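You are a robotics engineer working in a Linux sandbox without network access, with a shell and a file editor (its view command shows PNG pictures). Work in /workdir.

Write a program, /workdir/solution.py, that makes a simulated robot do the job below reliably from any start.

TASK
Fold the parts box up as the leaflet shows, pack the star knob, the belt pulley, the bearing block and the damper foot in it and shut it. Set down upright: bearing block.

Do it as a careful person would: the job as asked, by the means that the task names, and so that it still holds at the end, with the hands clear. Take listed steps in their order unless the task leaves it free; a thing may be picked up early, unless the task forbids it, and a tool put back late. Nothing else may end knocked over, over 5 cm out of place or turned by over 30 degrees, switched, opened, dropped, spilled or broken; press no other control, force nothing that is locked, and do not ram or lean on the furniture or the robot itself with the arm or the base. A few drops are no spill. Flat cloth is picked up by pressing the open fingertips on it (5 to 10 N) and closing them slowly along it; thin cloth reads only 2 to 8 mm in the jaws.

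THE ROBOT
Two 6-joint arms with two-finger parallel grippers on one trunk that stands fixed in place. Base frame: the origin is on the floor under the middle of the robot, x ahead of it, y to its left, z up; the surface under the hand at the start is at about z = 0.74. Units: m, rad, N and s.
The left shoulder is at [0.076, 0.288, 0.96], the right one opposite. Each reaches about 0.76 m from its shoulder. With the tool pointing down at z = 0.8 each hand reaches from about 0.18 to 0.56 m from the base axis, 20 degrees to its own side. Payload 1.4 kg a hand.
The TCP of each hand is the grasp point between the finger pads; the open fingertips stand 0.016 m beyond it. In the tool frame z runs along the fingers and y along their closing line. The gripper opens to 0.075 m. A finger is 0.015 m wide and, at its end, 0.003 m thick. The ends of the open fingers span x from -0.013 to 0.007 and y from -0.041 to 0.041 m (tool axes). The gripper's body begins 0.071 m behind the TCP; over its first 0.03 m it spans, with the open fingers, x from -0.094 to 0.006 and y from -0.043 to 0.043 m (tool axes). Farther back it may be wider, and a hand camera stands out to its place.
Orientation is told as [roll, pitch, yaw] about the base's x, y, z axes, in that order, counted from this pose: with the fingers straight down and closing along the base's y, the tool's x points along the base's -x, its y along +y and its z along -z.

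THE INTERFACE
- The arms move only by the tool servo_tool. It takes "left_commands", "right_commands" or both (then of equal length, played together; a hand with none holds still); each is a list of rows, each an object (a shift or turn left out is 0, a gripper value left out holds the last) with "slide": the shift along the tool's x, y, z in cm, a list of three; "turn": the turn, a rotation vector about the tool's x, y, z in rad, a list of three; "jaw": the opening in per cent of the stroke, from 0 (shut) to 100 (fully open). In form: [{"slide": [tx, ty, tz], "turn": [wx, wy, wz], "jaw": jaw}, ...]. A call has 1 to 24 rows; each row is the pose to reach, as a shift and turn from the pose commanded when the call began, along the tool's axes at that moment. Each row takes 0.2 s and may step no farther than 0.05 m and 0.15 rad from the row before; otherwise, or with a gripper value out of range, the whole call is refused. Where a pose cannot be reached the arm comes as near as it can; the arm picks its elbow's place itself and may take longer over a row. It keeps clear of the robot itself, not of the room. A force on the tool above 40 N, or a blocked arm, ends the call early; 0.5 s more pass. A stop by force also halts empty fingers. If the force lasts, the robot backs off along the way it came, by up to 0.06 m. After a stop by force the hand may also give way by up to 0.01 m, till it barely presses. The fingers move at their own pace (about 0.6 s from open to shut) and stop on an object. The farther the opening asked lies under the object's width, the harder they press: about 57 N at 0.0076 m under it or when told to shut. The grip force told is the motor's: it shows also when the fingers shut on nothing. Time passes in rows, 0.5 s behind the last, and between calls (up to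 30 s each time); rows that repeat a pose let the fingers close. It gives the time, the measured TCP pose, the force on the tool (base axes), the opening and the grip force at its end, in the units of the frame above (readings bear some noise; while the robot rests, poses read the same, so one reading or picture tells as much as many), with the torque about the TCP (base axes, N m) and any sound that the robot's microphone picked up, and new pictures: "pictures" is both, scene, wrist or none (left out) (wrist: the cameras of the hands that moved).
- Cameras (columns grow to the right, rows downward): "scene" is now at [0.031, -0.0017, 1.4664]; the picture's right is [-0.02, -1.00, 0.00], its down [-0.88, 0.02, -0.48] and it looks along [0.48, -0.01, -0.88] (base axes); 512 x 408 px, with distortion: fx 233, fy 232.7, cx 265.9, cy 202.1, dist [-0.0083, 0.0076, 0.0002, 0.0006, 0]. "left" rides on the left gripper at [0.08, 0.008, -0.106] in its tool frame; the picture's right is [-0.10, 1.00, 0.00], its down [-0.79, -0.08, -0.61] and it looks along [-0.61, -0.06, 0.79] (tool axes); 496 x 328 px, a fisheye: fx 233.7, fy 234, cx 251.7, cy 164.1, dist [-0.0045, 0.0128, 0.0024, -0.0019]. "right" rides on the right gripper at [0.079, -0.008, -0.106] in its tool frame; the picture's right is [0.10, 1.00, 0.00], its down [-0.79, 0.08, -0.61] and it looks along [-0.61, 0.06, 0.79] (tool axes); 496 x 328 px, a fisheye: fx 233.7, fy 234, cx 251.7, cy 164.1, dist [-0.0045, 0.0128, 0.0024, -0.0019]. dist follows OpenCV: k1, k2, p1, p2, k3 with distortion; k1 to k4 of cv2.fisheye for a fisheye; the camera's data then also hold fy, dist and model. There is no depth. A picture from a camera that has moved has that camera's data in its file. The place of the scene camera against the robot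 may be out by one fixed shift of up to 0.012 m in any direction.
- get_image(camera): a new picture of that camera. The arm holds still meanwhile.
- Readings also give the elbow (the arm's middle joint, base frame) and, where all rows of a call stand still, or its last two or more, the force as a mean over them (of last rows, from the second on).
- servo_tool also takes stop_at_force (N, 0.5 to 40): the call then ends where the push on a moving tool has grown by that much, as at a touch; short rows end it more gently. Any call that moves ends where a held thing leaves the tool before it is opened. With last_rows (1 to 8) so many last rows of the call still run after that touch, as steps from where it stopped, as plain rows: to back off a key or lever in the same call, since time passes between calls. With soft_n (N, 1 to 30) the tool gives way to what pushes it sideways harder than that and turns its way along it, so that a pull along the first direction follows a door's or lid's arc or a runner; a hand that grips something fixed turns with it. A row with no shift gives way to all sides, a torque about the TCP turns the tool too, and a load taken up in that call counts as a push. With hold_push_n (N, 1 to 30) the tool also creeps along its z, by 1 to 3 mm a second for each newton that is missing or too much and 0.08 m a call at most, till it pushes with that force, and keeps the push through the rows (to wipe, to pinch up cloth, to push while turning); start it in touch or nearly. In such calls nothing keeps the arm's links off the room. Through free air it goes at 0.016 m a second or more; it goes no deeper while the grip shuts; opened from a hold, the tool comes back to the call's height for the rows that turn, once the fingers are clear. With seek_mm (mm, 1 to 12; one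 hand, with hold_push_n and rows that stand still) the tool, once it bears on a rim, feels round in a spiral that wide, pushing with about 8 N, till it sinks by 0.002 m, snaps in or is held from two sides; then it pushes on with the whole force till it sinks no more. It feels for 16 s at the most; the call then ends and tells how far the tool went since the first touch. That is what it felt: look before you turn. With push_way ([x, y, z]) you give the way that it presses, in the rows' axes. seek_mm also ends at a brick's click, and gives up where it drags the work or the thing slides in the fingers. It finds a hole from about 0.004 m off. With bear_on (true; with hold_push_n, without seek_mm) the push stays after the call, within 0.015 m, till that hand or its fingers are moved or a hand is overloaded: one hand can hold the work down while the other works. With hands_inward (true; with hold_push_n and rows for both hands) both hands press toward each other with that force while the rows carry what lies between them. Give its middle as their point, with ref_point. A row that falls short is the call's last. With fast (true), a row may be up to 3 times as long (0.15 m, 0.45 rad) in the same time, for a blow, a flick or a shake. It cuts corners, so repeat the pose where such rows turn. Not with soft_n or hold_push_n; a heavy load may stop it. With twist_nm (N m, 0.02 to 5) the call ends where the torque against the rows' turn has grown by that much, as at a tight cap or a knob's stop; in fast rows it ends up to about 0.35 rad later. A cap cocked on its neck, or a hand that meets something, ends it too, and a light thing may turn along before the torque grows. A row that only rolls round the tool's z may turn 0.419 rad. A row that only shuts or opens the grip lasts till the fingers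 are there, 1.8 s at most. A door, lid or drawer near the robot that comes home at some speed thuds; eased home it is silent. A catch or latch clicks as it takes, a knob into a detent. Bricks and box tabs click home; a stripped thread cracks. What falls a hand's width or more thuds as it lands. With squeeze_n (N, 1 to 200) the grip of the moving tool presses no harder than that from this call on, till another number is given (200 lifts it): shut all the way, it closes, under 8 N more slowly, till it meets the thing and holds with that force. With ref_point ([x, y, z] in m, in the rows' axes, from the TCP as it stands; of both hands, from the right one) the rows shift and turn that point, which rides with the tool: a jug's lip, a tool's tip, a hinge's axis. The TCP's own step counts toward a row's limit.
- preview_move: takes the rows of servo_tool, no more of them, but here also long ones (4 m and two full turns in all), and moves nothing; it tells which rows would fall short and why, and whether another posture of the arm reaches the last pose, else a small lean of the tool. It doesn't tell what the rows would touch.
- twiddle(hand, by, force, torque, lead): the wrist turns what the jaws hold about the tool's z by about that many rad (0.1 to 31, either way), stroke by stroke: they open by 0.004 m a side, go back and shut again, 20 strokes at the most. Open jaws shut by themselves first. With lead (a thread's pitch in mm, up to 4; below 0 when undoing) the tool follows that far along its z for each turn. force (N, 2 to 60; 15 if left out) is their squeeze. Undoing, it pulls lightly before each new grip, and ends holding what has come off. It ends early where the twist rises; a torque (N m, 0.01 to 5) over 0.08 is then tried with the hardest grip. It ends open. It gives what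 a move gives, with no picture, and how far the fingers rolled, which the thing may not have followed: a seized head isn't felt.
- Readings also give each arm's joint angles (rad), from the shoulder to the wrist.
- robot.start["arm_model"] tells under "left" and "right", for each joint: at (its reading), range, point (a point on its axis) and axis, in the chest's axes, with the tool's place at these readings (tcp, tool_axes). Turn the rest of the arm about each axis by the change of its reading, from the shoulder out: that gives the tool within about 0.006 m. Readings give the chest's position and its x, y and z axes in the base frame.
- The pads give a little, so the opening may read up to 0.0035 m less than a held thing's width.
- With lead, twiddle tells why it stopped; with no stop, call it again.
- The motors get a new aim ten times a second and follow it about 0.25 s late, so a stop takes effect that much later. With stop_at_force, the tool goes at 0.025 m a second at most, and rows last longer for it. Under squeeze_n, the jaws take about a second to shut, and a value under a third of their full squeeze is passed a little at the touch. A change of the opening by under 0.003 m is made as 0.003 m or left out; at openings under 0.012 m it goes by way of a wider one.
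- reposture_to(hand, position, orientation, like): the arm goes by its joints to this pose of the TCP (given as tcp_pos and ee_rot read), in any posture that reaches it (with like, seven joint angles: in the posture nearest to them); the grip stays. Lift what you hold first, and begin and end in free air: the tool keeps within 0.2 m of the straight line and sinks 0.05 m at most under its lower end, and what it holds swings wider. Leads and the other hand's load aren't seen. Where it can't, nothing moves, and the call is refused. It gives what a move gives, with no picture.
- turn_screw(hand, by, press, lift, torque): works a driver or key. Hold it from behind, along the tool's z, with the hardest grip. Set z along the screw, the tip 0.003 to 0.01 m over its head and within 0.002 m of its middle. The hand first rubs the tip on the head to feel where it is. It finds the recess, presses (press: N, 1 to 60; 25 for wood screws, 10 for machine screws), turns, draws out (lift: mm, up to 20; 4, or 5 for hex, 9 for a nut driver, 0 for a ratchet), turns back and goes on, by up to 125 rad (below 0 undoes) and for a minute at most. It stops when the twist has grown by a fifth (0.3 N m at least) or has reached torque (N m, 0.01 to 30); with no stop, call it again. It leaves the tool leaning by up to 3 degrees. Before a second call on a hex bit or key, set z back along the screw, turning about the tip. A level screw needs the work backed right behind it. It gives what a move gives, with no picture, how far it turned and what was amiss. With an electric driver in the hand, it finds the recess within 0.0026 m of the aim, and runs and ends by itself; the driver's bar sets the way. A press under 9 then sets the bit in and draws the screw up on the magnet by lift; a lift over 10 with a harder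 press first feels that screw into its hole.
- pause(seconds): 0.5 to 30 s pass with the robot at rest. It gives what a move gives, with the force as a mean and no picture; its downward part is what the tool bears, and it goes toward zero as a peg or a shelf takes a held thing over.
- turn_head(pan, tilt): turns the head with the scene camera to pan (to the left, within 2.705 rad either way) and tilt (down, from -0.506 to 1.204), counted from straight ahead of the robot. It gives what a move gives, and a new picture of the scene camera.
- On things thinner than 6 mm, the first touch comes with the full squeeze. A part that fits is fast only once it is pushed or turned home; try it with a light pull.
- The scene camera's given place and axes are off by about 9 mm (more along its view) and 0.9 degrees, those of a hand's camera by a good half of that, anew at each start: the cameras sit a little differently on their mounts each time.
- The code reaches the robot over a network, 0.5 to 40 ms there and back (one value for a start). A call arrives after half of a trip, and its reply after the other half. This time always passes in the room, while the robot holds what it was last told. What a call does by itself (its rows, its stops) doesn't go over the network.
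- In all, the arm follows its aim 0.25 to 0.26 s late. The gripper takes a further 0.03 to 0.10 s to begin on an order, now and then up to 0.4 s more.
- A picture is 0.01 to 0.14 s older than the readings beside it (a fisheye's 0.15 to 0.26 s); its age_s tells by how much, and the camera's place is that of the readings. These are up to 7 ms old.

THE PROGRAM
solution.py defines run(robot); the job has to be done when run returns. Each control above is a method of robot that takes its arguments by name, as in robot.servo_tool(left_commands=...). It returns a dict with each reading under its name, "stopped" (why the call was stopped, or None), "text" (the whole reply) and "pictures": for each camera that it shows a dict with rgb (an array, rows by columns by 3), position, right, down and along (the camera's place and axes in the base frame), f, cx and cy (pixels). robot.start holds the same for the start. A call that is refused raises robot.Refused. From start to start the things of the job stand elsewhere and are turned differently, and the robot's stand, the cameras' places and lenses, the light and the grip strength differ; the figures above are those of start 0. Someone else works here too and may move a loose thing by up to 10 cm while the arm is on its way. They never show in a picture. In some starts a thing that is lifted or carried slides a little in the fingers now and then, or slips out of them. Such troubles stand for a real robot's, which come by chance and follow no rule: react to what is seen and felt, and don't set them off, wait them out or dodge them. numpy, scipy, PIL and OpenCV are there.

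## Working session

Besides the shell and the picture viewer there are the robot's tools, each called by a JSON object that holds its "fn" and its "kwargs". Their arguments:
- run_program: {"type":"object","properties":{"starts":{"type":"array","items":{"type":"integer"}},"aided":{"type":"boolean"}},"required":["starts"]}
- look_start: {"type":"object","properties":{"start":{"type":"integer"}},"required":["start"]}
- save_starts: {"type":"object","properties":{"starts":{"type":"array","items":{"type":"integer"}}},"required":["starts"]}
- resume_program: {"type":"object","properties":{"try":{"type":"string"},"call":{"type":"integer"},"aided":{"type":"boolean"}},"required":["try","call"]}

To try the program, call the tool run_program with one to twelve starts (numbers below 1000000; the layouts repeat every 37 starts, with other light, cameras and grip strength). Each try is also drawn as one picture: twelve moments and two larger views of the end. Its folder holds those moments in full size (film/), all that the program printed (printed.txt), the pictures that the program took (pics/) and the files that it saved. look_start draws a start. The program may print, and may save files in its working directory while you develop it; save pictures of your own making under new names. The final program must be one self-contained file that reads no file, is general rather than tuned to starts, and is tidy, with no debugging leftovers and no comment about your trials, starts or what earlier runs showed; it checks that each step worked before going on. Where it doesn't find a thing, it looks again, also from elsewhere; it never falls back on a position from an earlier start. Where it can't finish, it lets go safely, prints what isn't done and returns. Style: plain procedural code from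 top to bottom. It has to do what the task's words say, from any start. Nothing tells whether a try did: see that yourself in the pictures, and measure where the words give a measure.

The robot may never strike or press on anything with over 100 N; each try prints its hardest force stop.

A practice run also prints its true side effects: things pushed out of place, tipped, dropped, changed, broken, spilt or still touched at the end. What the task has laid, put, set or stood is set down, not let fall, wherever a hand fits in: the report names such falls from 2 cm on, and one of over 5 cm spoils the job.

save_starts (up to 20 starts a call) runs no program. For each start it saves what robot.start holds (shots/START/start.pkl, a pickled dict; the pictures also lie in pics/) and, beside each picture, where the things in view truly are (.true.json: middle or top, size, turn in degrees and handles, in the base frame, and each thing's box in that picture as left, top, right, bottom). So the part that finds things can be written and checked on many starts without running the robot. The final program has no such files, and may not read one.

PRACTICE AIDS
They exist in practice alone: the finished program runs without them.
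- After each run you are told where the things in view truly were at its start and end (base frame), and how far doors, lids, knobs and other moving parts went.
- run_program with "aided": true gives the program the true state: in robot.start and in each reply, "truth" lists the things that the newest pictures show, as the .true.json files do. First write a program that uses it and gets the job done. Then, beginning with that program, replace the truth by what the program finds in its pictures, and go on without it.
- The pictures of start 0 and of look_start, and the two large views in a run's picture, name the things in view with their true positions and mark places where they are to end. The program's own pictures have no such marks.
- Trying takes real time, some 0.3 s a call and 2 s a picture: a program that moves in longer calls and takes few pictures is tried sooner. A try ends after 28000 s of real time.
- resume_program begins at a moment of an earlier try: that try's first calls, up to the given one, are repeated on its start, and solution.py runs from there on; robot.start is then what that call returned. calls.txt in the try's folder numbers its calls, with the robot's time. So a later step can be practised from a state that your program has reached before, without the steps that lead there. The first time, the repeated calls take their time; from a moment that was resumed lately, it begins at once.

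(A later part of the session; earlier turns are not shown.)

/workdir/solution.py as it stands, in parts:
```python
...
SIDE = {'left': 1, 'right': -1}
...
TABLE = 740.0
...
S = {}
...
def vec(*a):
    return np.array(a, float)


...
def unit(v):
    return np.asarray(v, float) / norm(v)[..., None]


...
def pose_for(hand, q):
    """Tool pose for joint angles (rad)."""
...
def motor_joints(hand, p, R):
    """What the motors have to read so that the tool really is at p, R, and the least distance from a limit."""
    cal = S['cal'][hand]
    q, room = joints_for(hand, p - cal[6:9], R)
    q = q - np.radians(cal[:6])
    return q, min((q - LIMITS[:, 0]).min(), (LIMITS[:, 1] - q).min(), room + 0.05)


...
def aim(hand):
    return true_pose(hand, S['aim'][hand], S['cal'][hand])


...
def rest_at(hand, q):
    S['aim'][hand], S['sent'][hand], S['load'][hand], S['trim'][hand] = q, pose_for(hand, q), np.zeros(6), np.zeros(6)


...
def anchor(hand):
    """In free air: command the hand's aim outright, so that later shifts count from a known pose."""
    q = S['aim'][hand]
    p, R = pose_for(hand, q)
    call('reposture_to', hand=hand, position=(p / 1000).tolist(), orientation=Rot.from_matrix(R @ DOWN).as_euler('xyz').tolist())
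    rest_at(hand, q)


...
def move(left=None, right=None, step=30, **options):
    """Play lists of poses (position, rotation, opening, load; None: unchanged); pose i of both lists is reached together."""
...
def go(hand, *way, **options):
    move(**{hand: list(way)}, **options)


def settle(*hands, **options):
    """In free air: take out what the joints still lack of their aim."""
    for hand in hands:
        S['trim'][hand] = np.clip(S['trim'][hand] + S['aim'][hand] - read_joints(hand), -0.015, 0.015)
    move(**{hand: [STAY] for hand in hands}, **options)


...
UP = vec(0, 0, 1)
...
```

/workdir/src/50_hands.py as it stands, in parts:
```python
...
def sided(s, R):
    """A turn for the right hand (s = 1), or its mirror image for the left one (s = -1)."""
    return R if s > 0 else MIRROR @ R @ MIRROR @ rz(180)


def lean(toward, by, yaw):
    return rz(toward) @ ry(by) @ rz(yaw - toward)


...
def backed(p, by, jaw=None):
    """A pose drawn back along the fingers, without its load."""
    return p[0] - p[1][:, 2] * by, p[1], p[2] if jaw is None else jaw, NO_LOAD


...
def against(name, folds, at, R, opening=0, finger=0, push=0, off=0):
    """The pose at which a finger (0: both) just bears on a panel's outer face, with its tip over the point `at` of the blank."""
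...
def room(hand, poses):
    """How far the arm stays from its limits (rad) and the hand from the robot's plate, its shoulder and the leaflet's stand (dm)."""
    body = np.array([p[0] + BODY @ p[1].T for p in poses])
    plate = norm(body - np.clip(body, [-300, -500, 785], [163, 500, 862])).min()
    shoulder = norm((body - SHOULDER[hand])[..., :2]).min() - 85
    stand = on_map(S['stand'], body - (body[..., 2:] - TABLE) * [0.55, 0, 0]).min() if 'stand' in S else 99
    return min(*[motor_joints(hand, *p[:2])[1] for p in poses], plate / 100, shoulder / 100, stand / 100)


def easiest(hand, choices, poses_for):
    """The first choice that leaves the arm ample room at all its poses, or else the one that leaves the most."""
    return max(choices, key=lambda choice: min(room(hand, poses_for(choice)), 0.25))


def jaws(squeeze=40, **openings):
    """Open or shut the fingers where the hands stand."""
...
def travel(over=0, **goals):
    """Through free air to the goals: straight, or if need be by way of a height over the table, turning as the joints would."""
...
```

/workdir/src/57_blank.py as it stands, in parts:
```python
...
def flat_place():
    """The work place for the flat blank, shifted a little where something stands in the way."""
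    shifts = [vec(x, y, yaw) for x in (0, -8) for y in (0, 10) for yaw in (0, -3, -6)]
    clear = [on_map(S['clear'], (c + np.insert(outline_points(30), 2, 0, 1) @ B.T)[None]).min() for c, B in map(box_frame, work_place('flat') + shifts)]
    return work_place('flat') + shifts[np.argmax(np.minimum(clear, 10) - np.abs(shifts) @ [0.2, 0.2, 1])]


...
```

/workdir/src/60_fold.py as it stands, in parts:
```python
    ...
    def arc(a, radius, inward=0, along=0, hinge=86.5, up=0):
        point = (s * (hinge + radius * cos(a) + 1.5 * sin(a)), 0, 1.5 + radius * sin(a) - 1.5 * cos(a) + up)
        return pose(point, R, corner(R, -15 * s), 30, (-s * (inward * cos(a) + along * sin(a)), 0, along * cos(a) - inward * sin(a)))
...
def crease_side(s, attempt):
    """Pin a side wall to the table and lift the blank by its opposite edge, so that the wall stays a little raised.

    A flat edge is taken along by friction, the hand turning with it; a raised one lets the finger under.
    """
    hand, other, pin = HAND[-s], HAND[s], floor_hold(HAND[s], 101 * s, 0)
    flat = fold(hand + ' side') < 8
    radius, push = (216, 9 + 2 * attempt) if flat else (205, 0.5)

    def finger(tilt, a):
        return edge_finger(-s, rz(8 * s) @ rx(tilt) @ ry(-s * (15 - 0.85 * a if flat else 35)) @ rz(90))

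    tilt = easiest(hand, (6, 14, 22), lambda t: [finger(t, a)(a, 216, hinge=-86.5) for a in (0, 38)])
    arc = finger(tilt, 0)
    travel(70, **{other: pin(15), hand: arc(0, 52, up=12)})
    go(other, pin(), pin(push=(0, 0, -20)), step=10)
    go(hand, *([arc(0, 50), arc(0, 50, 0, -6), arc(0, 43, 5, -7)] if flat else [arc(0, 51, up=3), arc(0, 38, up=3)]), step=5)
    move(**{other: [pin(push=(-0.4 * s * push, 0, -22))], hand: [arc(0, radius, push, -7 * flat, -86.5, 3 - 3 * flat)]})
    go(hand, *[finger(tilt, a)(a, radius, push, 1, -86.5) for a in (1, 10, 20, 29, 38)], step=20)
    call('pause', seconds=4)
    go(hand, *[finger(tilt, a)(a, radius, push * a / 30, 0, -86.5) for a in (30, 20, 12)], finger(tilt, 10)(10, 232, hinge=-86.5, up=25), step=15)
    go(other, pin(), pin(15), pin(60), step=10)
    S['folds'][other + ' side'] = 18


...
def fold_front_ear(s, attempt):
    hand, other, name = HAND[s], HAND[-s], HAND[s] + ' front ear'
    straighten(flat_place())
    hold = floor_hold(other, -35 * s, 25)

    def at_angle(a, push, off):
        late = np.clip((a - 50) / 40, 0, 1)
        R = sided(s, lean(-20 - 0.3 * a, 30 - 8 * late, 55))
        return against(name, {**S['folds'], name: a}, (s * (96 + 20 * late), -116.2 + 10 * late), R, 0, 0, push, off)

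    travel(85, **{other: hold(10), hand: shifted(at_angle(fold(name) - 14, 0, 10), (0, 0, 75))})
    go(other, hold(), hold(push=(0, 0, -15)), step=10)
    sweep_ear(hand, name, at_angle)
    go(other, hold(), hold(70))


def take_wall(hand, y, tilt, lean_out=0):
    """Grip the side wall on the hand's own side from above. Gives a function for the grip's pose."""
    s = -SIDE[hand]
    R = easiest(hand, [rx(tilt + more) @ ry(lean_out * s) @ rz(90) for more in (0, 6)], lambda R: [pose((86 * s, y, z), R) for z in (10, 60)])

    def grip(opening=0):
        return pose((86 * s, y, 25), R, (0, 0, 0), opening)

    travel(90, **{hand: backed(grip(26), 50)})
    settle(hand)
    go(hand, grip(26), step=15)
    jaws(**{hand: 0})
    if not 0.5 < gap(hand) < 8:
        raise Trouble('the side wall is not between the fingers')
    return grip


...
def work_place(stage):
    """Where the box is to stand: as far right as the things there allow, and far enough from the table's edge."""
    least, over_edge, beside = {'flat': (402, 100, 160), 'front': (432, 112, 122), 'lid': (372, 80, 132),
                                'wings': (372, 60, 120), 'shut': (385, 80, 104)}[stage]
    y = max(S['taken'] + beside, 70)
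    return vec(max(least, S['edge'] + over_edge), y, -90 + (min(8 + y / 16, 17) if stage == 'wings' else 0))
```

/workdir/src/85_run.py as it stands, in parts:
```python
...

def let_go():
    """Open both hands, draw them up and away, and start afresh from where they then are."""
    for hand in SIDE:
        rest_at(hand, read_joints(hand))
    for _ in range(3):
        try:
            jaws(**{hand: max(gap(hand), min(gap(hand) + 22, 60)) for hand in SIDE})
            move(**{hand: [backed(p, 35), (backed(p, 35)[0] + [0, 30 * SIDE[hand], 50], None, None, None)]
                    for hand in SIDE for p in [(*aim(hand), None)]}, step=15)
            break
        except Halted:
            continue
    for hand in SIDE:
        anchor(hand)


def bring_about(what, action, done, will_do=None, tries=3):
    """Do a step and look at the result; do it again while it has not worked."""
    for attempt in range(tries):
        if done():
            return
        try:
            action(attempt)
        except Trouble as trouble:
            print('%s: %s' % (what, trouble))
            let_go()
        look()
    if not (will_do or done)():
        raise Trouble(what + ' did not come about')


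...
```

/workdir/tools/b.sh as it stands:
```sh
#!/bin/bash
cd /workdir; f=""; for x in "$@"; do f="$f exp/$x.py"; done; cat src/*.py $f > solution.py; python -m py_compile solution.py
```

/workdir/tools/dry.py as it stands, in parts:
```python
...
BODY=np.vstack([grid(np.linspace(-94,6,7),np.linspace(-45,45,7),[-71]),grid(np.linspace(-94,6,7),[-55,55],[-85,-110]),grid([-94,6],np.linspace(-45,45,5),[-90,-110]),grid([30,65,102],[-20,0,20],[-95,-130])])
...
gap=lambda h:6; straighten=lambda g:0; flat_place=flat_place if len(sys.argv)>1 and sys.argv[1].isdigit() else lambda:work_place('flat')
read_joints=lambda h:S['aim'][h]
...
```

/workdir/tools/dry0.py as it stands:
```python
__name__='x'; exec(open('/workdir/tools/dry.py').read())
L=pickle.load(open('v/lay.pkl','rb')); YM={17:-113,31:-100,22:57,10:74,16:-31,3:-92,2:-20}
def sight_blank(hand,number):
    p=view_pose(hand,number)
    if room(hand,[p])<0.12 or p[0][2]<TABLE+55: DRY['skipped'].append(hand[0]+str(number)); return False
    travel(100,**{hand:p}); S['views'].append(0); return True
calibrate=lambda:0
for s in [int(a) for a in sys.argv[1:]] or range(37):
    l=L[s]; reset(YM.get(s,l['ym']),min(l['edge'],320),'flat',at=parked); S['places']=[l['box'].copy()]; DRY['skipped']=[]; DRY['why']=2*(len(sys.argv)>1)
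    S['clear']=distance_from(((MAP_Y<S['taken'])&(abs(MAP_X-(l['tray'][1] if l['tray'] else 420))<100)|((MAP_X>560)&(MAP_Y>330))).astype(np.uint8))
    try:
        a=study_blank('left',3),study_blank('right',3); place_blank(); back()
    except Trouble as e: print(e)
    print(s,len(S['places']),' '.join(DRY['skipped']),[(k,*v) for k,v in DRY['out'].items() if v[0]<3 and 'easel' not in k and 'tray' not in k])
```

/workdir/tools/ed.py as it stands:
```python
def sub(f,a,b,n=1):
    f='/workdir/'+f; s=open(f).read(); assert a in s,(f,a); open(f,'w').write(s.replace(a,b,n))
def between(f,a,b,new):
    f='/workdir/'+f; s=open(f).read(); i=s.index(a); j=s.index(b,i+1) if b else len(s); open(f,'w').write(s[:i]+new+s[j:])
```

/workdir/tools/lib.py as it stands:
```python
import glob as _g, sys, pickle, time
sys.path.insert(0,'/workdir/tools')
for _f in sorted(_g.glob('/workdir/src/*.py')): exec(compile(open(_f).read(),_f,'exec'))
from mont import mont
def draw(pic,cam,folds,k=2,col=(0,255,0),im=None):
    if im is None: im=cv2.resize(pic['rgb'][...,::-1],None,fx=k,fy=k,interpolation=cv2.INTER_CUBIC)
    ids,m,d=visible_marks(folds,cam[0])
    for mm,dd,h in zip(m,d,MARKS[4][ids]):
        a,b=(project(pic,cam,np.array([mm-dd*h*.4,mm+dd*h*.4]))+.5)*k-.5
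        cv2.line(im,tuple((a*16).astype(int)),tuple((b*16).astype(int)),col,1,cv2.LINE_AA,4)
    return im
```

```bash
cd /workdir; stat -c '%n %y' runs/075_*/solution.py runs/075_*/printed.txt | cut -c1-60; python - <<'E'
exec(open('/workdir/tools/ed.py').read())
sub('src/60_fold.py',"[arc(0, 50), arc(0, 50, 0, -6), arc(0, 43, 5, -7)] if flat","[arc(0, 49), arc(0, 49, 0, -2), arc(0, 42, 4, -2), arc(0, 42, push, -2)] if flat")
sub('src/60_fold.py',"""    go(other, pin(), pin(push=(0, 0, -20)), step=10)
    go(hand, *([""","""    settle(hand)
    go(other, pin(), pin(push=(0, 0, -20)), step=10)
    go(hand, *([""")
sub('src/50_hands.py',"""    body = np.array([p[0] + BODY @ p[1].T for p in poses])
""","""    joints, margins = zip(*[motor_joints(hand, *p[:2]) for p in poses])
    body = np.array([p + BODY @ R.T for p, R in (pose_for(hand, q) for q in joints)])
""")
sub('src/50_hands.py',"min(*[motor_joints(hand, *p[:2])[1] for p in poses], plate / 100,","min(*margins, plate / 100,")
sub('src/50_hands.py',"[163, 500, 862])).min()","[163, 500, 862])).min() - 8")
sub('src/57_blank.py',"for x in (0, -8) for y in (0, 10)","for x in (0, 10) for y in (0, 10)")
sub('src/60_fold.py',"""    return vec(max(least, S['edge'] + over_edge), y,""","""    least += np.interp(y, (150, 250), (16, 0)) * (stage == 'flat')
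    return vec(max(least, S['edge'] + over_edge), y,""")
between('src/60_fold.py',"    def at_angle(a, push, off):\n        late","    travel(85, **{other: hold(10), hand: shifted",'''    def at_angle(a, push, off):
        late = np.clip((a - 50) / 40, 0, 1)
        R = sided(s, lean(-20 - 0.3 * a, 30 - 8 * late, 55 - away))
        return against(name, {**S['folds'], name: a}, (s * (96 + 20 * late), -116.2 + 10 * late), R, 0, 0, push, off)

    for away in range(12 * attempt, 49, 12):
        if room(hand, [at_angle(a, 0, 0) for a in (0, 50, 90)]) > 0.22:
            break
''')
between('src/85_run.py','def let_go','def bring_about','''def let_go():
    """Open whichever hand holds something, draw both back and up, and start afresh from where they then are."""
    for _ in range(3):
        for hand in SIDE:
            rest_at(hand, read_joints(hand))
        try:
            jaws(**{hand: min(gap(hand) + 18, 75) if S['read'][hand + '_grasp_force'] > 3 and gap(hand) > 1 else gap(hand) for hand in SIDE})
            backs = {hand: backed((*aim(hand), None), 20) for hand in SIDE if aim(hand)[0][2] < TABLE + 200}
            if backs:
                move(**{hand: [p, (p[0] + unit(UP - p[1][:, 2]) * 55, None, None, None)] for hand, p in backs.items()}, step=15)
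            break
        except Halted:
            continue
    for hand in SIDE:
        anchor(hand)


''')
E
python tools/dry.py re le cr cl ls rs -p; python tools/dry0.py 2 22 3 10; tools/b.sh r0 r1
```

```text
runs/075_start10/solution.py 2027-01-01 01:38:01.220120334 +
runs/075_start12/solution.py 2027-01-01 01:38:00.012289690 +
runs/075_start2/solution.py 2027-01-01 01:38:00.996482184 +0
runs/075_start26/solution.py 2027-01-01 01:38:00.705066665 +
runs/075_start10/printed.txt 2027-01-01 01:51:52.829120823 +
runs/075_start12/printed.txt 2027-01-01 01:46:59.045108431 +
runs/075_start2/printed.txt 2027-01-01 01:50:33.677117484 +0
runs/075_start26/printed.txt 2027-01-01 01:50:12.457116589 +
re 27s r:right front ear@81 all -150:-9 108:-13 | rtray@80 all -150:-1 108:-22 | rq6@81 60:-59 108:-66 105:-66
le 25s l:left front ear@81 all -150:-9 108:-12 | r:right side@101 39:7 60:7 108:1 105:1 | rreach@0 108:5 105:7
cr 20s 
cl 20s rtray@45 -100:4 -45:-5 0:-5 39:-5 60:-5 108:-2 105:-2
ls 22s 
rs 22s rtray@69 -100:6 -45:-1 0:-1 39:-1 60:-1 108:-2 105:-2
right [194.  73. 840.] [ 64.  20. 118.  27.  90. 105.] 35 -12 0.22
right [200.  91. 830.] [ 65.  24. 114.  26.  90. 106.] 25 -13 0.17
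2 2  [('rplate', -13, 135)]
right [200. 158. 840.] [ 69.  35.  94.  36.  93. 109.] 25 -8 0.15
right [206. 176. 830.] [ 69.  40.  88.  37.  93. 110.] 25 -13 0.15
22 2 l2 r1 r7 [('rplate', -13, 0)]
3 2  []
10 6 r1 r7 [('rreach', -1, 136)]
```

```bash
cd /workdir; python - <<'E'
exec(open('/workdir/tools/ed.py').read())
between('src/60_fold.py',"    def at_angle(a, push, off):\n        late","    travel(85, **{other: hold(10), hand: shifted",'''    def turned(away, back):
        def at_angle(a, push, off):
            late = np.clip((a - 50) / 40, 0, 1)
            R = sided(s, lean(back - 20 - 0.3 * a, 30 - 8 * late, 55 - away))
            return against(name, {**S['folds'], name: a}, (s * (96 + 20 * late), -116.2 + 10 * late), R, 0, 0, push, off)
        return at_angle

    choices = [turned(*c) for c in ((0, 0), (0, 10), (10, 10), (-8, 0), (15, 18))[attempt:]]
    at_angle = easiest(hand, choices, lambda at: [at(a, 0, 0) for a in (0, 50, 90)])
''')
E
python tools/dry.py re le; tools/b.sh r0 r1
```

```text
re 25s rtray@80 all -150:-4 108:-16
le 25s rreach@0 108:5 105:7
```

{"fn": "run_program", "kwargs": {"starts": [2,26,12,22], "aided": true}}

```text
start 2: the program ran to its end; ended at 445 s after 188 calls; force stops 1, the hardest at 44 N; side effects: none; picture: runs/080_start2/film.png
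truly, at the start (base frame, m): parts box middle [0.272, 0.135, 0.741], turned -120.0 degrees; star knob middle [0.222, -0.07, 0.756], turned -103.0 degrees; parts box inside top [0.274, 0.134, 0.743], turned -120.0 degrees; belt pulley middle [0.206, -0.14, 0.755], turned -103.0 degrees; bearing block middle [0.318, -0.092, 0.758], turned -13.0 degrees; damper foot middle [0.302, -0.162, 0.756], turned -103.0 degrees; parts box left back ear middle [0.407, 0.181, 0.741], turned to 0.0 degrees (shut 90.0, open 0.0); parts box left side middle [0.327, 0.228, 0.741], turned to 0.0 degrees (shut 90.0, open 0.0); parts box back wall middle [0.353, 0.088, 0.741], turned to -0.0 degrees (shut 90.0, open 0.0); order tray middle [0.263, -0.116, 0.747], turned -103.0 degrees; parts box right lid wing middle [0.381, -0.043, 0.741], turned to 0.0 degrees (shut 90.0, open 0.0); parts box left lid wing middle [0.481, 0.127, 0.741], turned to 0.0 degrees (shut 90.0, open 0.0); parts box lid middle [0.428, 0.043, 0.741], turned to 0.0 degrees (shut 90.0, open 0.0); parts box left front ear middle [0.245, 0.276, 0.741], turned to -0.0 degrees (shut 90.0, open 0.0); parts box front wall middle [0.192, 0.182, 0.741], turned to -0.0 degrees (shut 90.0, open 0.0); parts box right back ear middle [0.297, -0.005, 0.741], turned to 0.0 degrees (shut 90.0, open 0.0)
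truly, at the end (base frame, m): parts box middle [0.425, 0.094, 0.741], turned -89.0 degrees; star knob middle [0.222, -0.07, 0.756], turned -103.0 degrees; parts box inside top [0.427, 0.095, 0.743], turned -89.0 degrees; belt pulley middle [0.206, -0.14, 0.755], turned -103.0 degrees; bearing block middle [0.316, -0.087, 0.758], turned -12.0 degrees; damper foot middle [0.302, -0.162, 0.756], turned -103.0 degrees; parts box right front ear middle [0.354, 0.028, 0.768], turned to 81.7 degrees (shut 90.0, open 0.0); parts box left side middle [0.423, 0.183, 0.763], turned to 85.1 degrees (shut 90.0, open 0.0); parts box left front ear middle [0.352, 0.154, 0.765], turned to 83.6 degrees (shut 90.0, open 0.0); parts box right side middle [0.427, 0.003, 0.763], turned to 77.9 degrees (shut 90.0, open 0.0); parts box inner wall middle [0.312, 0.092, 0.775], turned to 73.8 degrees (shut 90.0, open 0.0); parts box front wall middle [0.332, 0.093, 0.746], turned to 13.1 degrees (shut 90.0, open 0.0); parts box left back ear middle [0.515, 0.189, 0.762], turned to -10.8 degrees (shut 90.0, open 0.0); parts box right back ear middle [0.519, 0.001, 0.762], turned to -9.6 degrees (shut 90.0, open 0.0); parts box back wall middle [0.518, 0.096, 0.742], turned to 0.6 degrees (shut 90.0, open 0.0); order tray middle [0.263, -0.116, 0.747], turned -103.0 degrees
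truly, parts that move: parts box left back ear turns from 90 (shut) to 0 (open) degrees: 0 at the start, -25.6 to 0.2 on the way, -10.8 at the end; parts box left side turns from 90 (shut) to 0 (open) degrees: 0 at the start, 0 to 145.2 on the way, 85.1 at the end; parts box back wall turns from 90 (shut) to 0 (open) degrees: -0 at the start, -1.2 to 10.4 on the way, 0.6 at the end; parts box right lid wing turns from 90 (shut) to 0 (open) degrees: 0 at the start, 0 to 3.9 on the way, 1.4 at the end; parts box left lid wing turns from 90 (shut) to 0 (open) degrees: 0 at the start, 0 to 1.4 on the way, 1.2 at the end; parts box lid turns from 90 (shut) to 0 (open) degrees: 0 at the start, 0 to 0 on the way, -0 at the end; parts box left front ear turns from 90 (shut) to 0 (open) degrees: -0 at the start, -25.7 to 142.4 on the way, 83.6 at the end; parts box front wall turns from 90 (shut) to 0 (open) degrees: -0 at the start, -0 to 89.6 on the way, 13.1 at the end
miss r 2; drag [-66  14 -12]; drag [-19   6  -1]; miss l 5; err [  6.6 -10.2  -1.9] edge 195 taken -36
67:; 78:RS13; 89:RS18 LS12; 98:LS85 LFE-11 LBE-11; 107:RS84 RFE-10 RBE-10; 116:RFE82; 125:LFE84; 138:FW16 d[-5 -1  0]; front wall: stopped in row 1 (left hand): the force on the tool passed its limit at 44 N (the readings are from after the stop); the commanded pose is now the measured one
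150:FW50 WT25 IW60 d[  5  -8 -25]; 160:; 174:RS78 FW15 IW84; 188:WT21 IW74; FAIL 188 Trouble('front wall did not come about') [('job', 1568), ('fold_walls', 1481), ('bring_about', 1549), ('bring_about', 1467)]

start 26: the program ran to its end; ended at 429 s after 182 calls; force stops 0; side effects: none; picture: runs/080_start26/film.png
truly, at the start (base frame, m): parts box middle [0.417, 0.265, 0.741], turned -94.0 degrees; star knob middle [0.544, 0.052, 0.756], turned 179.0 degrees; parts box inside top [0.419, 0.265, 0.743], turned -94.0 degrees; belt pulley middle [0.472, 0.053, 0.755], turned 179.0 degrees; bearing block middle [0.542, -0.046, 0.758], turned -91.0 degrees; damper foot middle [0.47, -0.045, 0.756], turned 179.0 degrees; parts box front wall middle [0.324, 0.272, 0.741], turned to -0.0 degrees (shut 90.0, open 0.0); parts box wall top middle [0.3, 0.273, 0.741], turned to -0.0 degrees (shut 90.0, open 0.0); parts box inner wall middle [0.275, 0.275, 0.741], turned to -0.0 degrees (shut 90.0, open 0.0); parts box right front ear middle [0.315, 0.164, 0.741], turned to -0.0 degrees (shut 90.0, open 0.0); parts box right side middle [0.41, 0.157, 0.741], turned to 0.0 degrees (shut 90.0, open 0.0); parts box left front ear middle [0.33, 0.379, 0.741], turned to -0.0 degrees (shut 90.0, open 0.0); blue t-shirt middle [0.488, -0.249, 0.777], its own corners (two of the hem, then the upper outer ends) [[0.464, -0.278, 0.745], [0.475, -0.219, 0.745], [0.458, -0.16, 0.745], [0.534, -0.295, 0.745]], the middle of its top edge [0.502, -0.222, 0.804], 19% lying open; parts box left side middle [0.425, 0.373, 0.741], turned to 0.0 degrees (shut 90.0, open 0.0); shirt basket middle [0.48, -0.24, 0.77], turned -90.0 degrees; parts box back wall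 middle [0.511, 0.258, 0.741], turned to -0.0 degrees (shut 90.0, open 0.0)
truly, at the end (base frame, m): parts box middle [0.43, 0.209, 0.742], turned -89.0 degrees; star knob middle [0.544, 0.05, 0.756], turned 179.0 degrees; parts box inside top [0.432, 0.209, 0.743], turned -89.0 degrees; belt pulley middle [0.472, 0.051, 0.755], turned 179.0 degrees; bearing block middle [0.542, -0.048, 0.758], turned -91.0 degrees; damper foot middle [0.47, -0.047, 0.756], turned 179.0 degrees; parts box right front ear middle [0.36, 0.145, 0.767], turned to 82.7 degrees (shut 90.0, open 0.0); parts box right side middle [0.432, 0.119, 0.763], turned to 81.1 degrees (shut 90.0, open 0.0); parts box left side middle [0.429, 0.299, 0.763], turned to 81.3 degrees (shut 90.0, open 0.0); parts box left front ear middle [0.358, 0.271, 0.767], turned to 82.0 degrees (shut 90.0, open 0.0); parts box inner wall middle [0.318, 0.208, 0.776], turned to 72.0 degrees (shut 90.0, open 0.0); parts box front wall middle [0.338, 0.208, 0.746], turned to 13.2 degrees (shut 90.0, open 0.0); parts box wall top middle [0.314, 0.207, 0.753], turned to 22.8 degrees (shut 90.0, open 0.0); parts box right back ear middle [0.524, 0.117, 0.762], turned to -9.3 degrees (shut 90.0, open 0.0); parts box left back ear middle [0.521, 0.305, 0.762], turned to -10.8 degrees (shut 90.0, open 0.0); parts box back wall middle [0.524, 0.211, 0.742], turned to 0.0 degrees (shut 90.0, open 0.0)
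truly, parts that move: parts box front wall turns from 90 (shut) to 0 (open) degrees: -0 at the start, -0.1 to 91.8 on the way, 13.2 at the end; parts box wall top turns from 90 (shut) to 0 (open) degrees: -0 at the start, -0 to 58.3 on the way, 22.8 at the end; parts box inner wall turns from 90 (shut) to 0 (open) degrees: -0 at the start, -0 to 141.9 on the way, 72 at the end; parts box right front ear turns from 90 (shut) to 0 (open) degrees: -0 at the start, -23.8 to 141.1 on the way, 82.7 at the end; parts box right side turns from 90 (shut) to 0 (open) degrees: 0 at the start, 0 to 144.6 on the way, 81.1 at the end; parts box left front ear turns from 90 (shut) to 0 (open) degrees: -0 at the start, -26.2 to 140 on the way, 82 at the end; parts box left side turns from 90 (shut) to 0 (open) degrees: 0 at the start, 0 to 145.5 on the way, 81.3 at the end; parts box back wall turns from 90 (shut) to 0 (open) degrees: -0 at the start, -0.8 to 10.8 on the way, 0 at the end
drag [1 1 1]; miss r 7; err [ 1.6 -2.6 -0.5] edge 255 taken 93
59:; 70:RS14; 81:RS18 LS12; 90:LS85 LFE-11 LBE-11; 99:RS84 RFE-9 RBE-9; 108:RFE83; 117:LFE82; 130:FW22; 144:FW52 WT30 IW70 d[  1 -25   6]; 154: d[ 1 -5 -1]; 168:LS81 FW14 IW82; 182:WT23 IW72; FAIL 182 Trouble('front wall did not come about') [('job', 1568), ('fold_walls', 1481), ('bring_about', 1549), ('bring_about', 1467)]

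start 12: the program ran to its end; ended at 485 s after 206 calls; force stops 1, the hardest at 40 N; side effects: none; picture: runs/080_start12/film.png
truly, at the start (base frame, m): parts box middle [0.401, 0.052, 0.741], turned -96.0 degrees; star knob middle [0.515, -0.158, 0.756], turned -102.0 degrees; parts box inside top [0.403, 0.051, 0.743], turned -96.0 degrees; belt pulley middle [0.5, -0.228, 0.755], turned -102.0 degrees; bearing block middle [0.611, -0.178, 0.758], turned -12.0 degrees; damper foot middle [0.596, -0.249, 0.756], turned -102.0 degrees; parts box front wall middle [0.309, 0.062, 0.741], turned to -0.0 degrees (shut 90.0, open 0.0); parts box wall top middle [0.284, 0.065, 0.741], turned to -0.0 degrees (shut 90.0, open 0.0); parts box inner wall middle [0.26, 0.068, 0.741], turned to -0.0 degrees (shut 90.0, open 0.0); parts box left front ear middle [0.319, 0.17, 0.741], turned to -0.0 degrees (shut 90.0, open 0.0); parts box left side middle [0.413, 0.159, 0.741], turned to 0.0 degrees (shut 90.0, open 0.0); parts box right front ear middle [0.295, -0.045, 0.741], turned to -0.0 degrees (shut 90.0, open 0.0); parts box right side middle [0.389, -0.056, 0.741], turned to 0.0 degrees (shut 90.0, open 0.0); parts box back wall middle [0.494, 0.041, 0.741], turned to -0.0 degrees (shut 90.0, open 0.0); parts box right back ear middle [0.481, -0.066, 0.741], turned to 0.0 degrees (shut 90.0, open 0.0); parts box left back ear middle [0.505, 0.149, 0.741], turned to 0.0 degrees (shut 90.0, open 0.0)
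truly, at the end (base frame, m): parts box middle [0.375, 0.078, 0.742], turned -88.0 degrees; star knob middle [0.515, -0.158, 0.756], turned -102.0 degrees; parts box inside top [0.377, 0.078, 0.743], turned -88.0 degrees; belt pulley middle [0.5, -0.228, 0.755], turned -102.0 degrees; bearing block middle [0.611, -0.178, 0.758], turned -12.0 degrees; damper foot middle [0.596, -0.249, 0.756], turned -102.0 degrees; parts box right side middle [0.377, -0.009, 0.763], turned to 89.9 degrees (shut 90.0, open 0.0); parts box wall top middle [0.306, 0.076, 0.785], turned to 89.7 degrees (shut 90.0, open 0.0); parts box left side middle [0.372, 0.163, 0.763], turned to 91.8 degrees (shut 90.0, open 0.0); parts box front wall middle [0.303, 0.076, 0.763], turned to 89.3 degrees (shut 90.0, open 0.0); parts box left back ear middle [0.464, 0.16, 0.763], turned to 13.7 degrees (shut 90.0, open 0.0); parts box right back ear middle [0.47, -0.009, 0.763], turned to -7.4 degrees (shut 90.0, open 0.0); parts box back wall middle [0.468, 0.08, 0.742], turned to -0.0 degrees (shut 90.0, open 0.0); parts box left lid wing middle [0.556, 0.181, 0.742], turned to 1.3 degrees (shut 90.0, open 0.0); parts box right lid wing middle [0.562, -0.015, 0.742], turned to 1.3 degrees (shut 90.0, open 0.0); parts box lid middle [0.556, 0.083, 0.742], turned to 0.0 degrees (shut 90.0, open 0.0)
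truly, parts that move: parts box front wall turns from 90 (shut) to 0 (open) degrees: -0 at the start, -0 to 90.7 on the way, 89.3 at the end; parts box wall top turns from 90 (shut) to 0 (open) degrees: -0 at the start, -0 to 98.4 on the way, 89.7 at the end; parts box inner wall turns from 90 (shut) to 0 (open) degrees: -0 at the start, -0 to 104.6 on the way, 89.3 at the end; parts box left front ear turns from 90 (shut) to 0 (open) degrees: -0 at the start, -27.9 to 147.2 on the way, 89.6 at the end; parts box left side turns from 90 (shut) to 0 (open) degrees: 0 at the start, 0 to 146.4 on the way, 91.8 at the end; parts box right front ear turns from 90 (shut) to 0 (open) degrees: -0 at the start, -20.8 to 142.7 on the way, 89.5 at the end; parts box right side turns from 90 (shut) to 0 (open) degrees: 0 at the start, 0 to 143.5 on the way, 89.9 at the end; parts box back wall turns from 90 (shut) to 0 (open) degrees: -0 at the start, -0.8 to 10.5 on the way, -0 at the end
drag [-2 -1 -1]; err [-4.1 -4.9 -1.2] edge 253 taken -126
61:; 72:RS13; 83:RS18 LS12; 92:LS85 LFE-12 LBE-12; 101:RS84 RFE-7 RBE-7; 110:RFE84; 119:LFE86; 132:FW23; front wall: stopped in row 6 (right hand): the force on the tool passed its limit at 40 N (the readings are from after the stop); the commanded pose is now the measured one
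141:; 155:RS88 RFE90 FW90 WT77 IW102; 161:LS89 WT90 IW89; 176:LFE90 LBE14 d[ 1  4 -1]; 191:; 206:; FAIL 206 Trouble('left back ear did not come about') [('job', 1568), ('fold_walls', 1485), ('bring_about', 1549), ('bring_about', 1467)]

start 22: the program ran to its end; ended at 501 s after 212 calls; force stops 2, the hardest at 44 N; side effects: none; picture: runs/080_start22/film.png
truly, at the start (base frame, m): parts box middle [0.263, 0.244, 0.741], turned -93.0 degrees; star knob middle [0.23, 0.017, 0.756], turned -92.0 degrees; parts box inside top [0.265, 0.244, 0.743], turned -93.0 degrees; belt pulley middle [0.228, -0.055, 0.755], turned -92.0 degrees; bearing block middle [0.328, 0.014, 0.758], turned -2.0 degrees; damper foot middle [0.326, -0.058, 0.756], turned -92.0 degrees; order tray middle [0.279, -0.021, 0.747], turned -92.0 degrees; parts box back wall middle [0.356, 0.238, 0.741], turned to -0.0 degrees (shut 90.0, open 0.0); parts box left side middle [0.27, 0.352, 0.741], turned to 0.0 degrees (shut 90.0, open 0.0); parts box left back ear middle [0.362, 0.346, 0.741], turned to 0.0 degrees (shut 90.0, open 0.0); parts box front wall middle [0.17, 0.249, 0.741], turned to -0.0 degrees (shut 90.0, open 0.0); parts box right side middle [0.257, 0.136, 0.741], turned to 0.0 degrees (shut 90.0, open 0.0); parts box right back ear middle [0.349, 0.13, 0.741], turned to 0.0 degrees (shut 90.0, open 0.0); parts box left front ear middle [0.174, 0.357, 0.741], turned to -0.0 degrees (shut 90.0, open 0.0); parts box lid middle [0.444, 0.233, 0.741], turned to -0.0 degrees (shut 90.0, open 0.0); parts box left lid wing middle [0.453, 0.331, 0.741], turned to 0.0 degrees (shut 90.0, open 0.0)
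truly, at the end (base frame, m): parts box middle [0.431, 0.172, 0.742], turned -88.0 degrees; star knob middle [0.23, 0.017, 0.756], turned -92.0 degrees; parts box inside top [0.432, 0.172, 0.743], turned -88.0 degrees; belt pulley middle [0.228, -0.055, 0.755], turned -92.0 degrees; bearing block middle [0.328, 0.023, 0.758], turned -2.0 degrees; damper foot middle [0.326, -0.058, 0.756], turned -92.0 degrees; parts box right front ear middle [0.361, 0.106, 0.768], turned to 82.6 degrees (shut 90.0, open 0.0); parts box right side middle [0.433, 0.081, 0.763], turned to 78.5 degrees (shut 90.0, open 0.0); parts box left side middle [0.428, 0.261, 0.763], turned to 84.1 degrees (shut 90.0, open 0.0); parts box left front ear middle [0.358, 0.232, 0.766], turned to 84.0 degrees (shut 90.0, open 0.0); parts box inner wall middle [0.325, 0.169, 0.774], turned to 85.2 degrees (shut 90.0, open 0.0); parts box front wall middle [0.338, 0.169, 0.747], turned to 14.7 degrees (shut 90.0, open 0.0); parts box wall top middle [0.315, 0.169, 0.755], turned to 26.7 degrees (shut 90.0, open 0.0); parts box left back ear middle [0.52, 0.267, 0.762], turned to -7.9 degrees (shut 90.0, open 0.0); parts box right back ear middle [0.526, 0.08, 0.762], turned to -10.2 degrees (shut 90.0, open 0.0); parts box back wall middle [0.524, 0.175, 0.742], turned to 0.0 degrees (shut 90.0, open 0.0)
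truly, parts that move: parts box back wall turns from 90 (shut) to 0 (open) degrees: -0 at the start, -0.8 to 10.3 on the way, 0 at the end; parts box left side turns from 90 (shut) to 0 (open) degrees: 0 at the start, 0 to 143.6 on the way, 84.1 at the end; parts box left back ear turns from 90 (shut) to 0 (open) degrees: 0 at the start, -21.1 to 0.3 on the way, -7.9 at the end; parts box front wall turns from 90 (shut) to 0 (open) degrees: -0 at the start, -0 to 94 on the way, 14.7 at the end; parts box right side turns from 90 (shut) to 0 (open) degrees: 0 at the start, 0 to 145.1 on the way, 78.5 at the end; parts box right back ear turns from 90 (shut) to 0 (open) degrees: 0 at the start, -25.1 to 0.6 on the way, -10.2 at the end; parts box left front ear turns from 90 (shut) to 0 (open) degrees: -0 at the start, -21.2 to 147.2 on the way, 84 at the end; parts box lid turns from 90 (shut) to 0 (open) degrees: -0 at the start, -0 to -0 on the way, 0 at the end
miss l 2; miss r 1; miss r 2; miss r 4; drag [ 0 -1 -1]; drag [ 1 -2  1]; miss r 7; miss l 5; err [-3.1  3.6 -0.5] edge 183 taken 63
91:; 102:RS13; 113:RS18 LS12; 122:LS84 LFE-8 LBE-8; 131:RS85 LS76 RFE-10 RBE-10 d[-1 -5  1]; 140:RFE83; 149:RS72 LS83 LFE86; 162:FW22; front wall: stopped in row 6 (right hand): the force on the tool passed its limit at 44 N (the readings are from after the stop); the commanded pose is now the measured one
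173:RS82 FW52 WT27 IW18 d[43 -6  6]; 183:; front wall: a pose was out of reach
198:IW72 d[-3 -8  2]; 212:FW15 IW85; FAIL 212 Trouble('front wall did not come about') [('job', 1568), ('fold_walls', 1481), ('bring_about', 1549), ('bring_about', 1467)]
```

```bash
cd /workdir; t(){ echo "== $1"; awk -v a=$2 -v b=$3 '$1>=a && $1<=b' runs/$1/trace.txt | grep -v "anchor\|snap\|^right\|^left" | sed 's/  */ /g' | cut -c1-${4:-170}; }; t 080_start2 131 143; t 080_start26 131 141;  t 080_start12 133 136; t 080_start12 142 152; t 080_start22 163 166; cat > tools/t.sh <<'E'
#!/bin/bash
cd /workdir; echo "== $1"; awk -v a=$2 -v b=$3 '$1>=a && $1<=b' runs/$1/trace.txt | grep -v "anchor\|snap\|^right\|^left" | sed 's/  */ /g' | cut -c1-${4:-170}
E
chmod +x tools/t.sh
```

```text
== 080_start2
131 slide_box:3 L[-85,-40,9] e1,-1,-0 F-1,-3,1 g2 
132 crease_front:6 L[-85,-59,33] e2,-1,2 F1,1,1 g2 FW35 WT4 IW2 box d2,-21,0 t40 
133 crease_front:7 box d2,-21,0 t40 
134 crease_front:8 L[-85,-40,10] e0,-6,4 F0,-5,6 g2 FW16 WT1 box d1,-5,-0 
135 jaws<leave_wall:1 L[-85,-40,10] e1,-3,1 F0,-2,1 g26 LS85 box d1,-5,-0 
136 leave_wall:2 L[-88,-31,68] e3,-1,-1 F0,0,-2 g26 box d1,-5,-0 
137 travel<look:1 L[-65,-24,143] e1,-1,-1 F0,2,-1 g75 R[65,-24,143] e0,0,-0 F2,-5,-0 g75 box d1,-5,-0 
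139 travel<roll_front:14 L[-34,36,12] e-1,-2,-0 F0,1,2 g10 R[20,-183,14] e2,-1,0 F0,0,2 g14 
140 roll_front:15 L[-34,36,5] e-2,-5,-3 F-2,-2,25 g0 
141 roll_front:16 R[19,-112,77] e0,0,1 F4,-4,-0 g42 RS82 LS83 RFE86 LFE86 FW71 WT8 IW7 
142 roll_front:16 R[19,-64,24] e-3,0,1 F-1,2,7 g46 RS84 RFE90 LFE90 FW88 WT51 IW82 
143 roll_front:19 R[15,-68,6] e-1,8,0 F-1,2,3 g46 FW86 WT47 IW84 
== 080_start26
131 travel<roll_front:14 L[-34,36,12] e-1,0,-0 F1,1,0 g27 R[30,-183,14] e0,1,-1 F0,1,2 g14 
132 roll_front:15 L[-34,36,5] e-1,1,-3 F-2,1,22 g0 
133 roll_front:16 R[29,-112,77] e-2,2,-1 F5,-5,-2 g42 RS82 LS82 RFE86 LFE86 FW72 WT8 IW7 
134 roll_front:16 R[28,-64,24] e-3,-2,14 F8,-6,28 g46 RFE100 LFE100 FW92 WT36 IW68 
135 roll_front:19 R[25,-68,6] e-7,4,1 F1,1,3 g46 RS86 LS86 RFE89 LFE89 FW87 WT54 IW87 
136 jaws<roll_front:21 R[25,-68,6] e-7,1,1 F1,0,2 g14 RS87 LS87 FW90 IW119 box d2,-1,0 STOP stopped in row 4 (right hand): the held thing left the tool; the comma 
137 jaws<roll_front:21 R[18,-67,8] e1,-1,-0 F4,-3,3 g9 WT58 IW121 box d2,0,0 
138 jaws<roll_front:21 R[18,-67,8] e1,-1,-0 F5,-4,2 g9 box d2,0,0 
139 jaws<roll_front:21 R[18,-67,8] e0,0,0 F-4,3,3 g10 WT56 box d2,0,0 
140 roll_front:22 box d2,0,0 
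141 jaws<roll_front:23 R[18,-67,8] e-2,3,1 F2,-2,2 g24 WT49 IW111 box d2,0,0 
== 080_start12
133 travel<roll_front:14 L[-34,36,12] e-1,0,-3 F0,2,0 g26 R[20,-183,14] e2,1,-0 F0,0,2 g14 
134 roll_front:15 L[-34,36,5] e-4,-1,-4 F-2,-2,24 g0 
135 roll_front:16 R[19,-112,77] e1,-65,-73 F2,-1,13 g14 STOP stopped in row 6 (right hand): the force on the tool passed its limit 
136 jaws<let_go:6 L[-37,37,5] e0,0,-0 F-2,-1,8 g0 R[20,-177,3] e0,0,-0 F3,0,13 g14 
== 080_start12
142 travel<roll_front:14 L[-34,36,12] e-1,-1,-1 F0,-1,1 g19 R[20,-183,14] e2,0,-2 F2,-1,1 g19 
143 roll_front:15 L[-34,36,5] e-2,-1,-3 F-2,-1,24 g0 
144 roll_front:16 R[19,-112,77] e-1,-1,1 F3,-4,2 g42 RFE86 FW70 WT8 IW6 
145 roll_front:16 R[19,-64,24] e-4,1,1 F0,1,6 g45 RS91 LS91 RFE93 LFE93 FW91 WT98 IW27 box d2,0,0 
146 roll_front:19 R[15,-68,6] e-2,7,0 F0,2,4 g45 RFE91 LFE92 IW42 box d2,-1,0 
147 jaws<roll_front:21 R[15,-68,6] e-2,-2,1 F0,1,1 g14 RS88 LS88 RFE90 LFE90 WT75 IW105 STOP stopped in row 3 (right hand): the held thing left the tool; the comma 
148 jaws<roll_front:21 R[12,-71,7] e0,1,-0 F-2,1,5 g9 
149 jaws<roll_front:21 R[12,-71,7] e0,1,-0 F-1,2,4 g9 
150 jaws<roll_front:21 R[12,-71,7] e0,2,0 F0,0,-0 g11 WT77 IW102 
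151 roll_front:22 box d2,-1,-1 
152 jaws<roll_front:23 R[12,-71,7] e0,-1,0 F-1,1,2 g24 box d2,-1,-1 
== 080_start22
163 travel<roll_front:14 L[-34,36,12] e1,0,-0 F0,1,0 g5 R[20,-183,14] e0,1,2 F2,-1,1 g14 
164 roll_front:15 L[-34,36,5] e0,-2,-3 F-2,0,22 g0 
165 roll_front:16 R[19,-112,77] e1,0,2 F1,-3,-1 g42 LS84 FW71 WT8 IW7 
166 roll_front:16 R[19,-64,24] e0,1,17 F7,-6,27 g45 RS80 LS80 RFE116 LFE117 FW94 WT49 IW36 
```

```bash
cd /workdir; tools/t.sh 080_start22 123 130;  tools/t.sh 080_start22 141 148; tools/t.sh 080_start12 93 98; tools/t.sh 080_start12 157 159; tools/t.sh 080_start12 164 172
```

```text
== 080_start22
123 travel<fold_side:13 L[-36,6,11] e0,2,1 F0,-1,4 g36 R[126,6,21] e0,0,0 F3,-2,2 g35 LS76 
124 fold_side:14 L[-36,6,4] e-4,0,-3 F-3,1,22 g0 box d4,0,1 
125 fold_side:15 R[106,6,27] e0,1,1 F-2,5,-5 g30 RS35 box d4,0,1 
126 fold_side:16 R[48,0,31] e5,-1,-2 F9,-1,12 g30 RS142 RFE-15 RBE-15 box d4,0,1 
127 fold_side:17 RS145 RFE-25 RBE-25 box d4,0,1 
128 fold_side:18 R[108,6,79] e1,1,1 F-4,3,-2 g30 RS85 RFE-10 RBE-10 box d4,0,1 
129 fold_side:19 L[-36,6,71] e0,1,1 F0,0,-2 g0 box d5,-1,1 
130 travel<look:1 L[-65,-25,143] e1,0,1 F0,2,1 g75 R[73,-41,134] e1,0,2 F0,-1,-1 g74 box d5,-1,1 
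== 080_start22
141 travel<fold_front_ear:14 L[-122,-106,77] e1,1,-1 F1,0,0 g0 R[35,30,12] e2,1,1 F-1,1,1 g0 RS72 
142 fold_front_ear:15 R[35,30,5] e5,-3,-4 F5,-3,18 g0 
143 travel<sweep_ear:3 L[-122,-106,2] e0,0,1 F0,0,4 g0 
144 sweep_ear:4 L[-63,-43,38] e0,-1,0 F-1,1,1 g0 LS85 LFE147 
145 sweep_ear:5 
146 sweep_ear:6 L[-58,-99,95] e-1,1,2 F0,0,-2 g0 LS83 LFE86 
147 fold_front_ear:17 R[35,30,72] e1,0,2 F0,-1,-1 g0 
148 travel<look:1 L[-65,-25,143] e0,1,1 F1,-3,-0 g75 R[73,-41,134] e2,0,3 F-3,1,0 g75 
== 080_start12
93 travel<fold_side:13 L[-36,6,10] e0,0,-1 F0,-1,1 g0 R[126,6,21] e1,0,-1 F0,0,2 g30 
94 fold_side:14 L[-36,6,3] e-1,-2,-3 F-4,2,24 g0 
95 fold_side:15 R[106,6,27] e-1,3,-1 F2,1,-4 g30 RS33 
96 fold_side:16 R[48,0,31] e5,-1,-3 F9,1,12 g30 RS141 RFE-12 RBE-12 
97 fold_side:17 RS144 RFE-21 RBE-21 
98 fold_side:18 R[108,6,79] e0,1,1 F-1,0,-2 g30 RS84 RFE-7 RBE-7 
== 080_start12
157 travel<seat_front:9 R[0,-68,56] e0,-2,-1 F0,0,0 g0 
158 settle<seat_front:10 R[0,-68,56] e2,0,-4 F-2,2,-0 g0 
159 seat_front:11 R[0,-68,80] e0,-1,1 F0,0,-1 g0 WT90 IW89 click, click 
== 080_start12
164 settle<take_wall:9 R[86,-32,54] e-1,0,-0 F2,-1,-0 g26 
165 take_wall:10 R[86,-7,11] e-1,1,0 F2,-2,1 g26 
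166 jaws<take_wall:11 R[86,-7,11] e-4,2,-1 F-2,1,2 g2 box d-5,0,0 
167 slide_box:3 R[86,-7,11] e-5,1,0 F-2,2,3 g2 box d-4,1,-1 
168 travel<sweep_ear:3 L[-123,93,22] e16,10,15 F-1,-2,5 g26 LBE-8 box d-4,1,-1 
169 sweep_ear:4 L[-54,44,24] e7,11,13 F2,4,-1 g0 LS92 LBE14 box d-4,1,-1 
170 sweep_ear:5 box d-4,1,-1 
171 sweep_ear:6 L[-54,91,89] e4,12,16 F1,3,-1 g0 box d-4,1,-1 
172 travel<fold_back_ear:8 L[-292,-42,174] e2,4,-7 F0,2,-0 g0 box d-4,1,-1 
```

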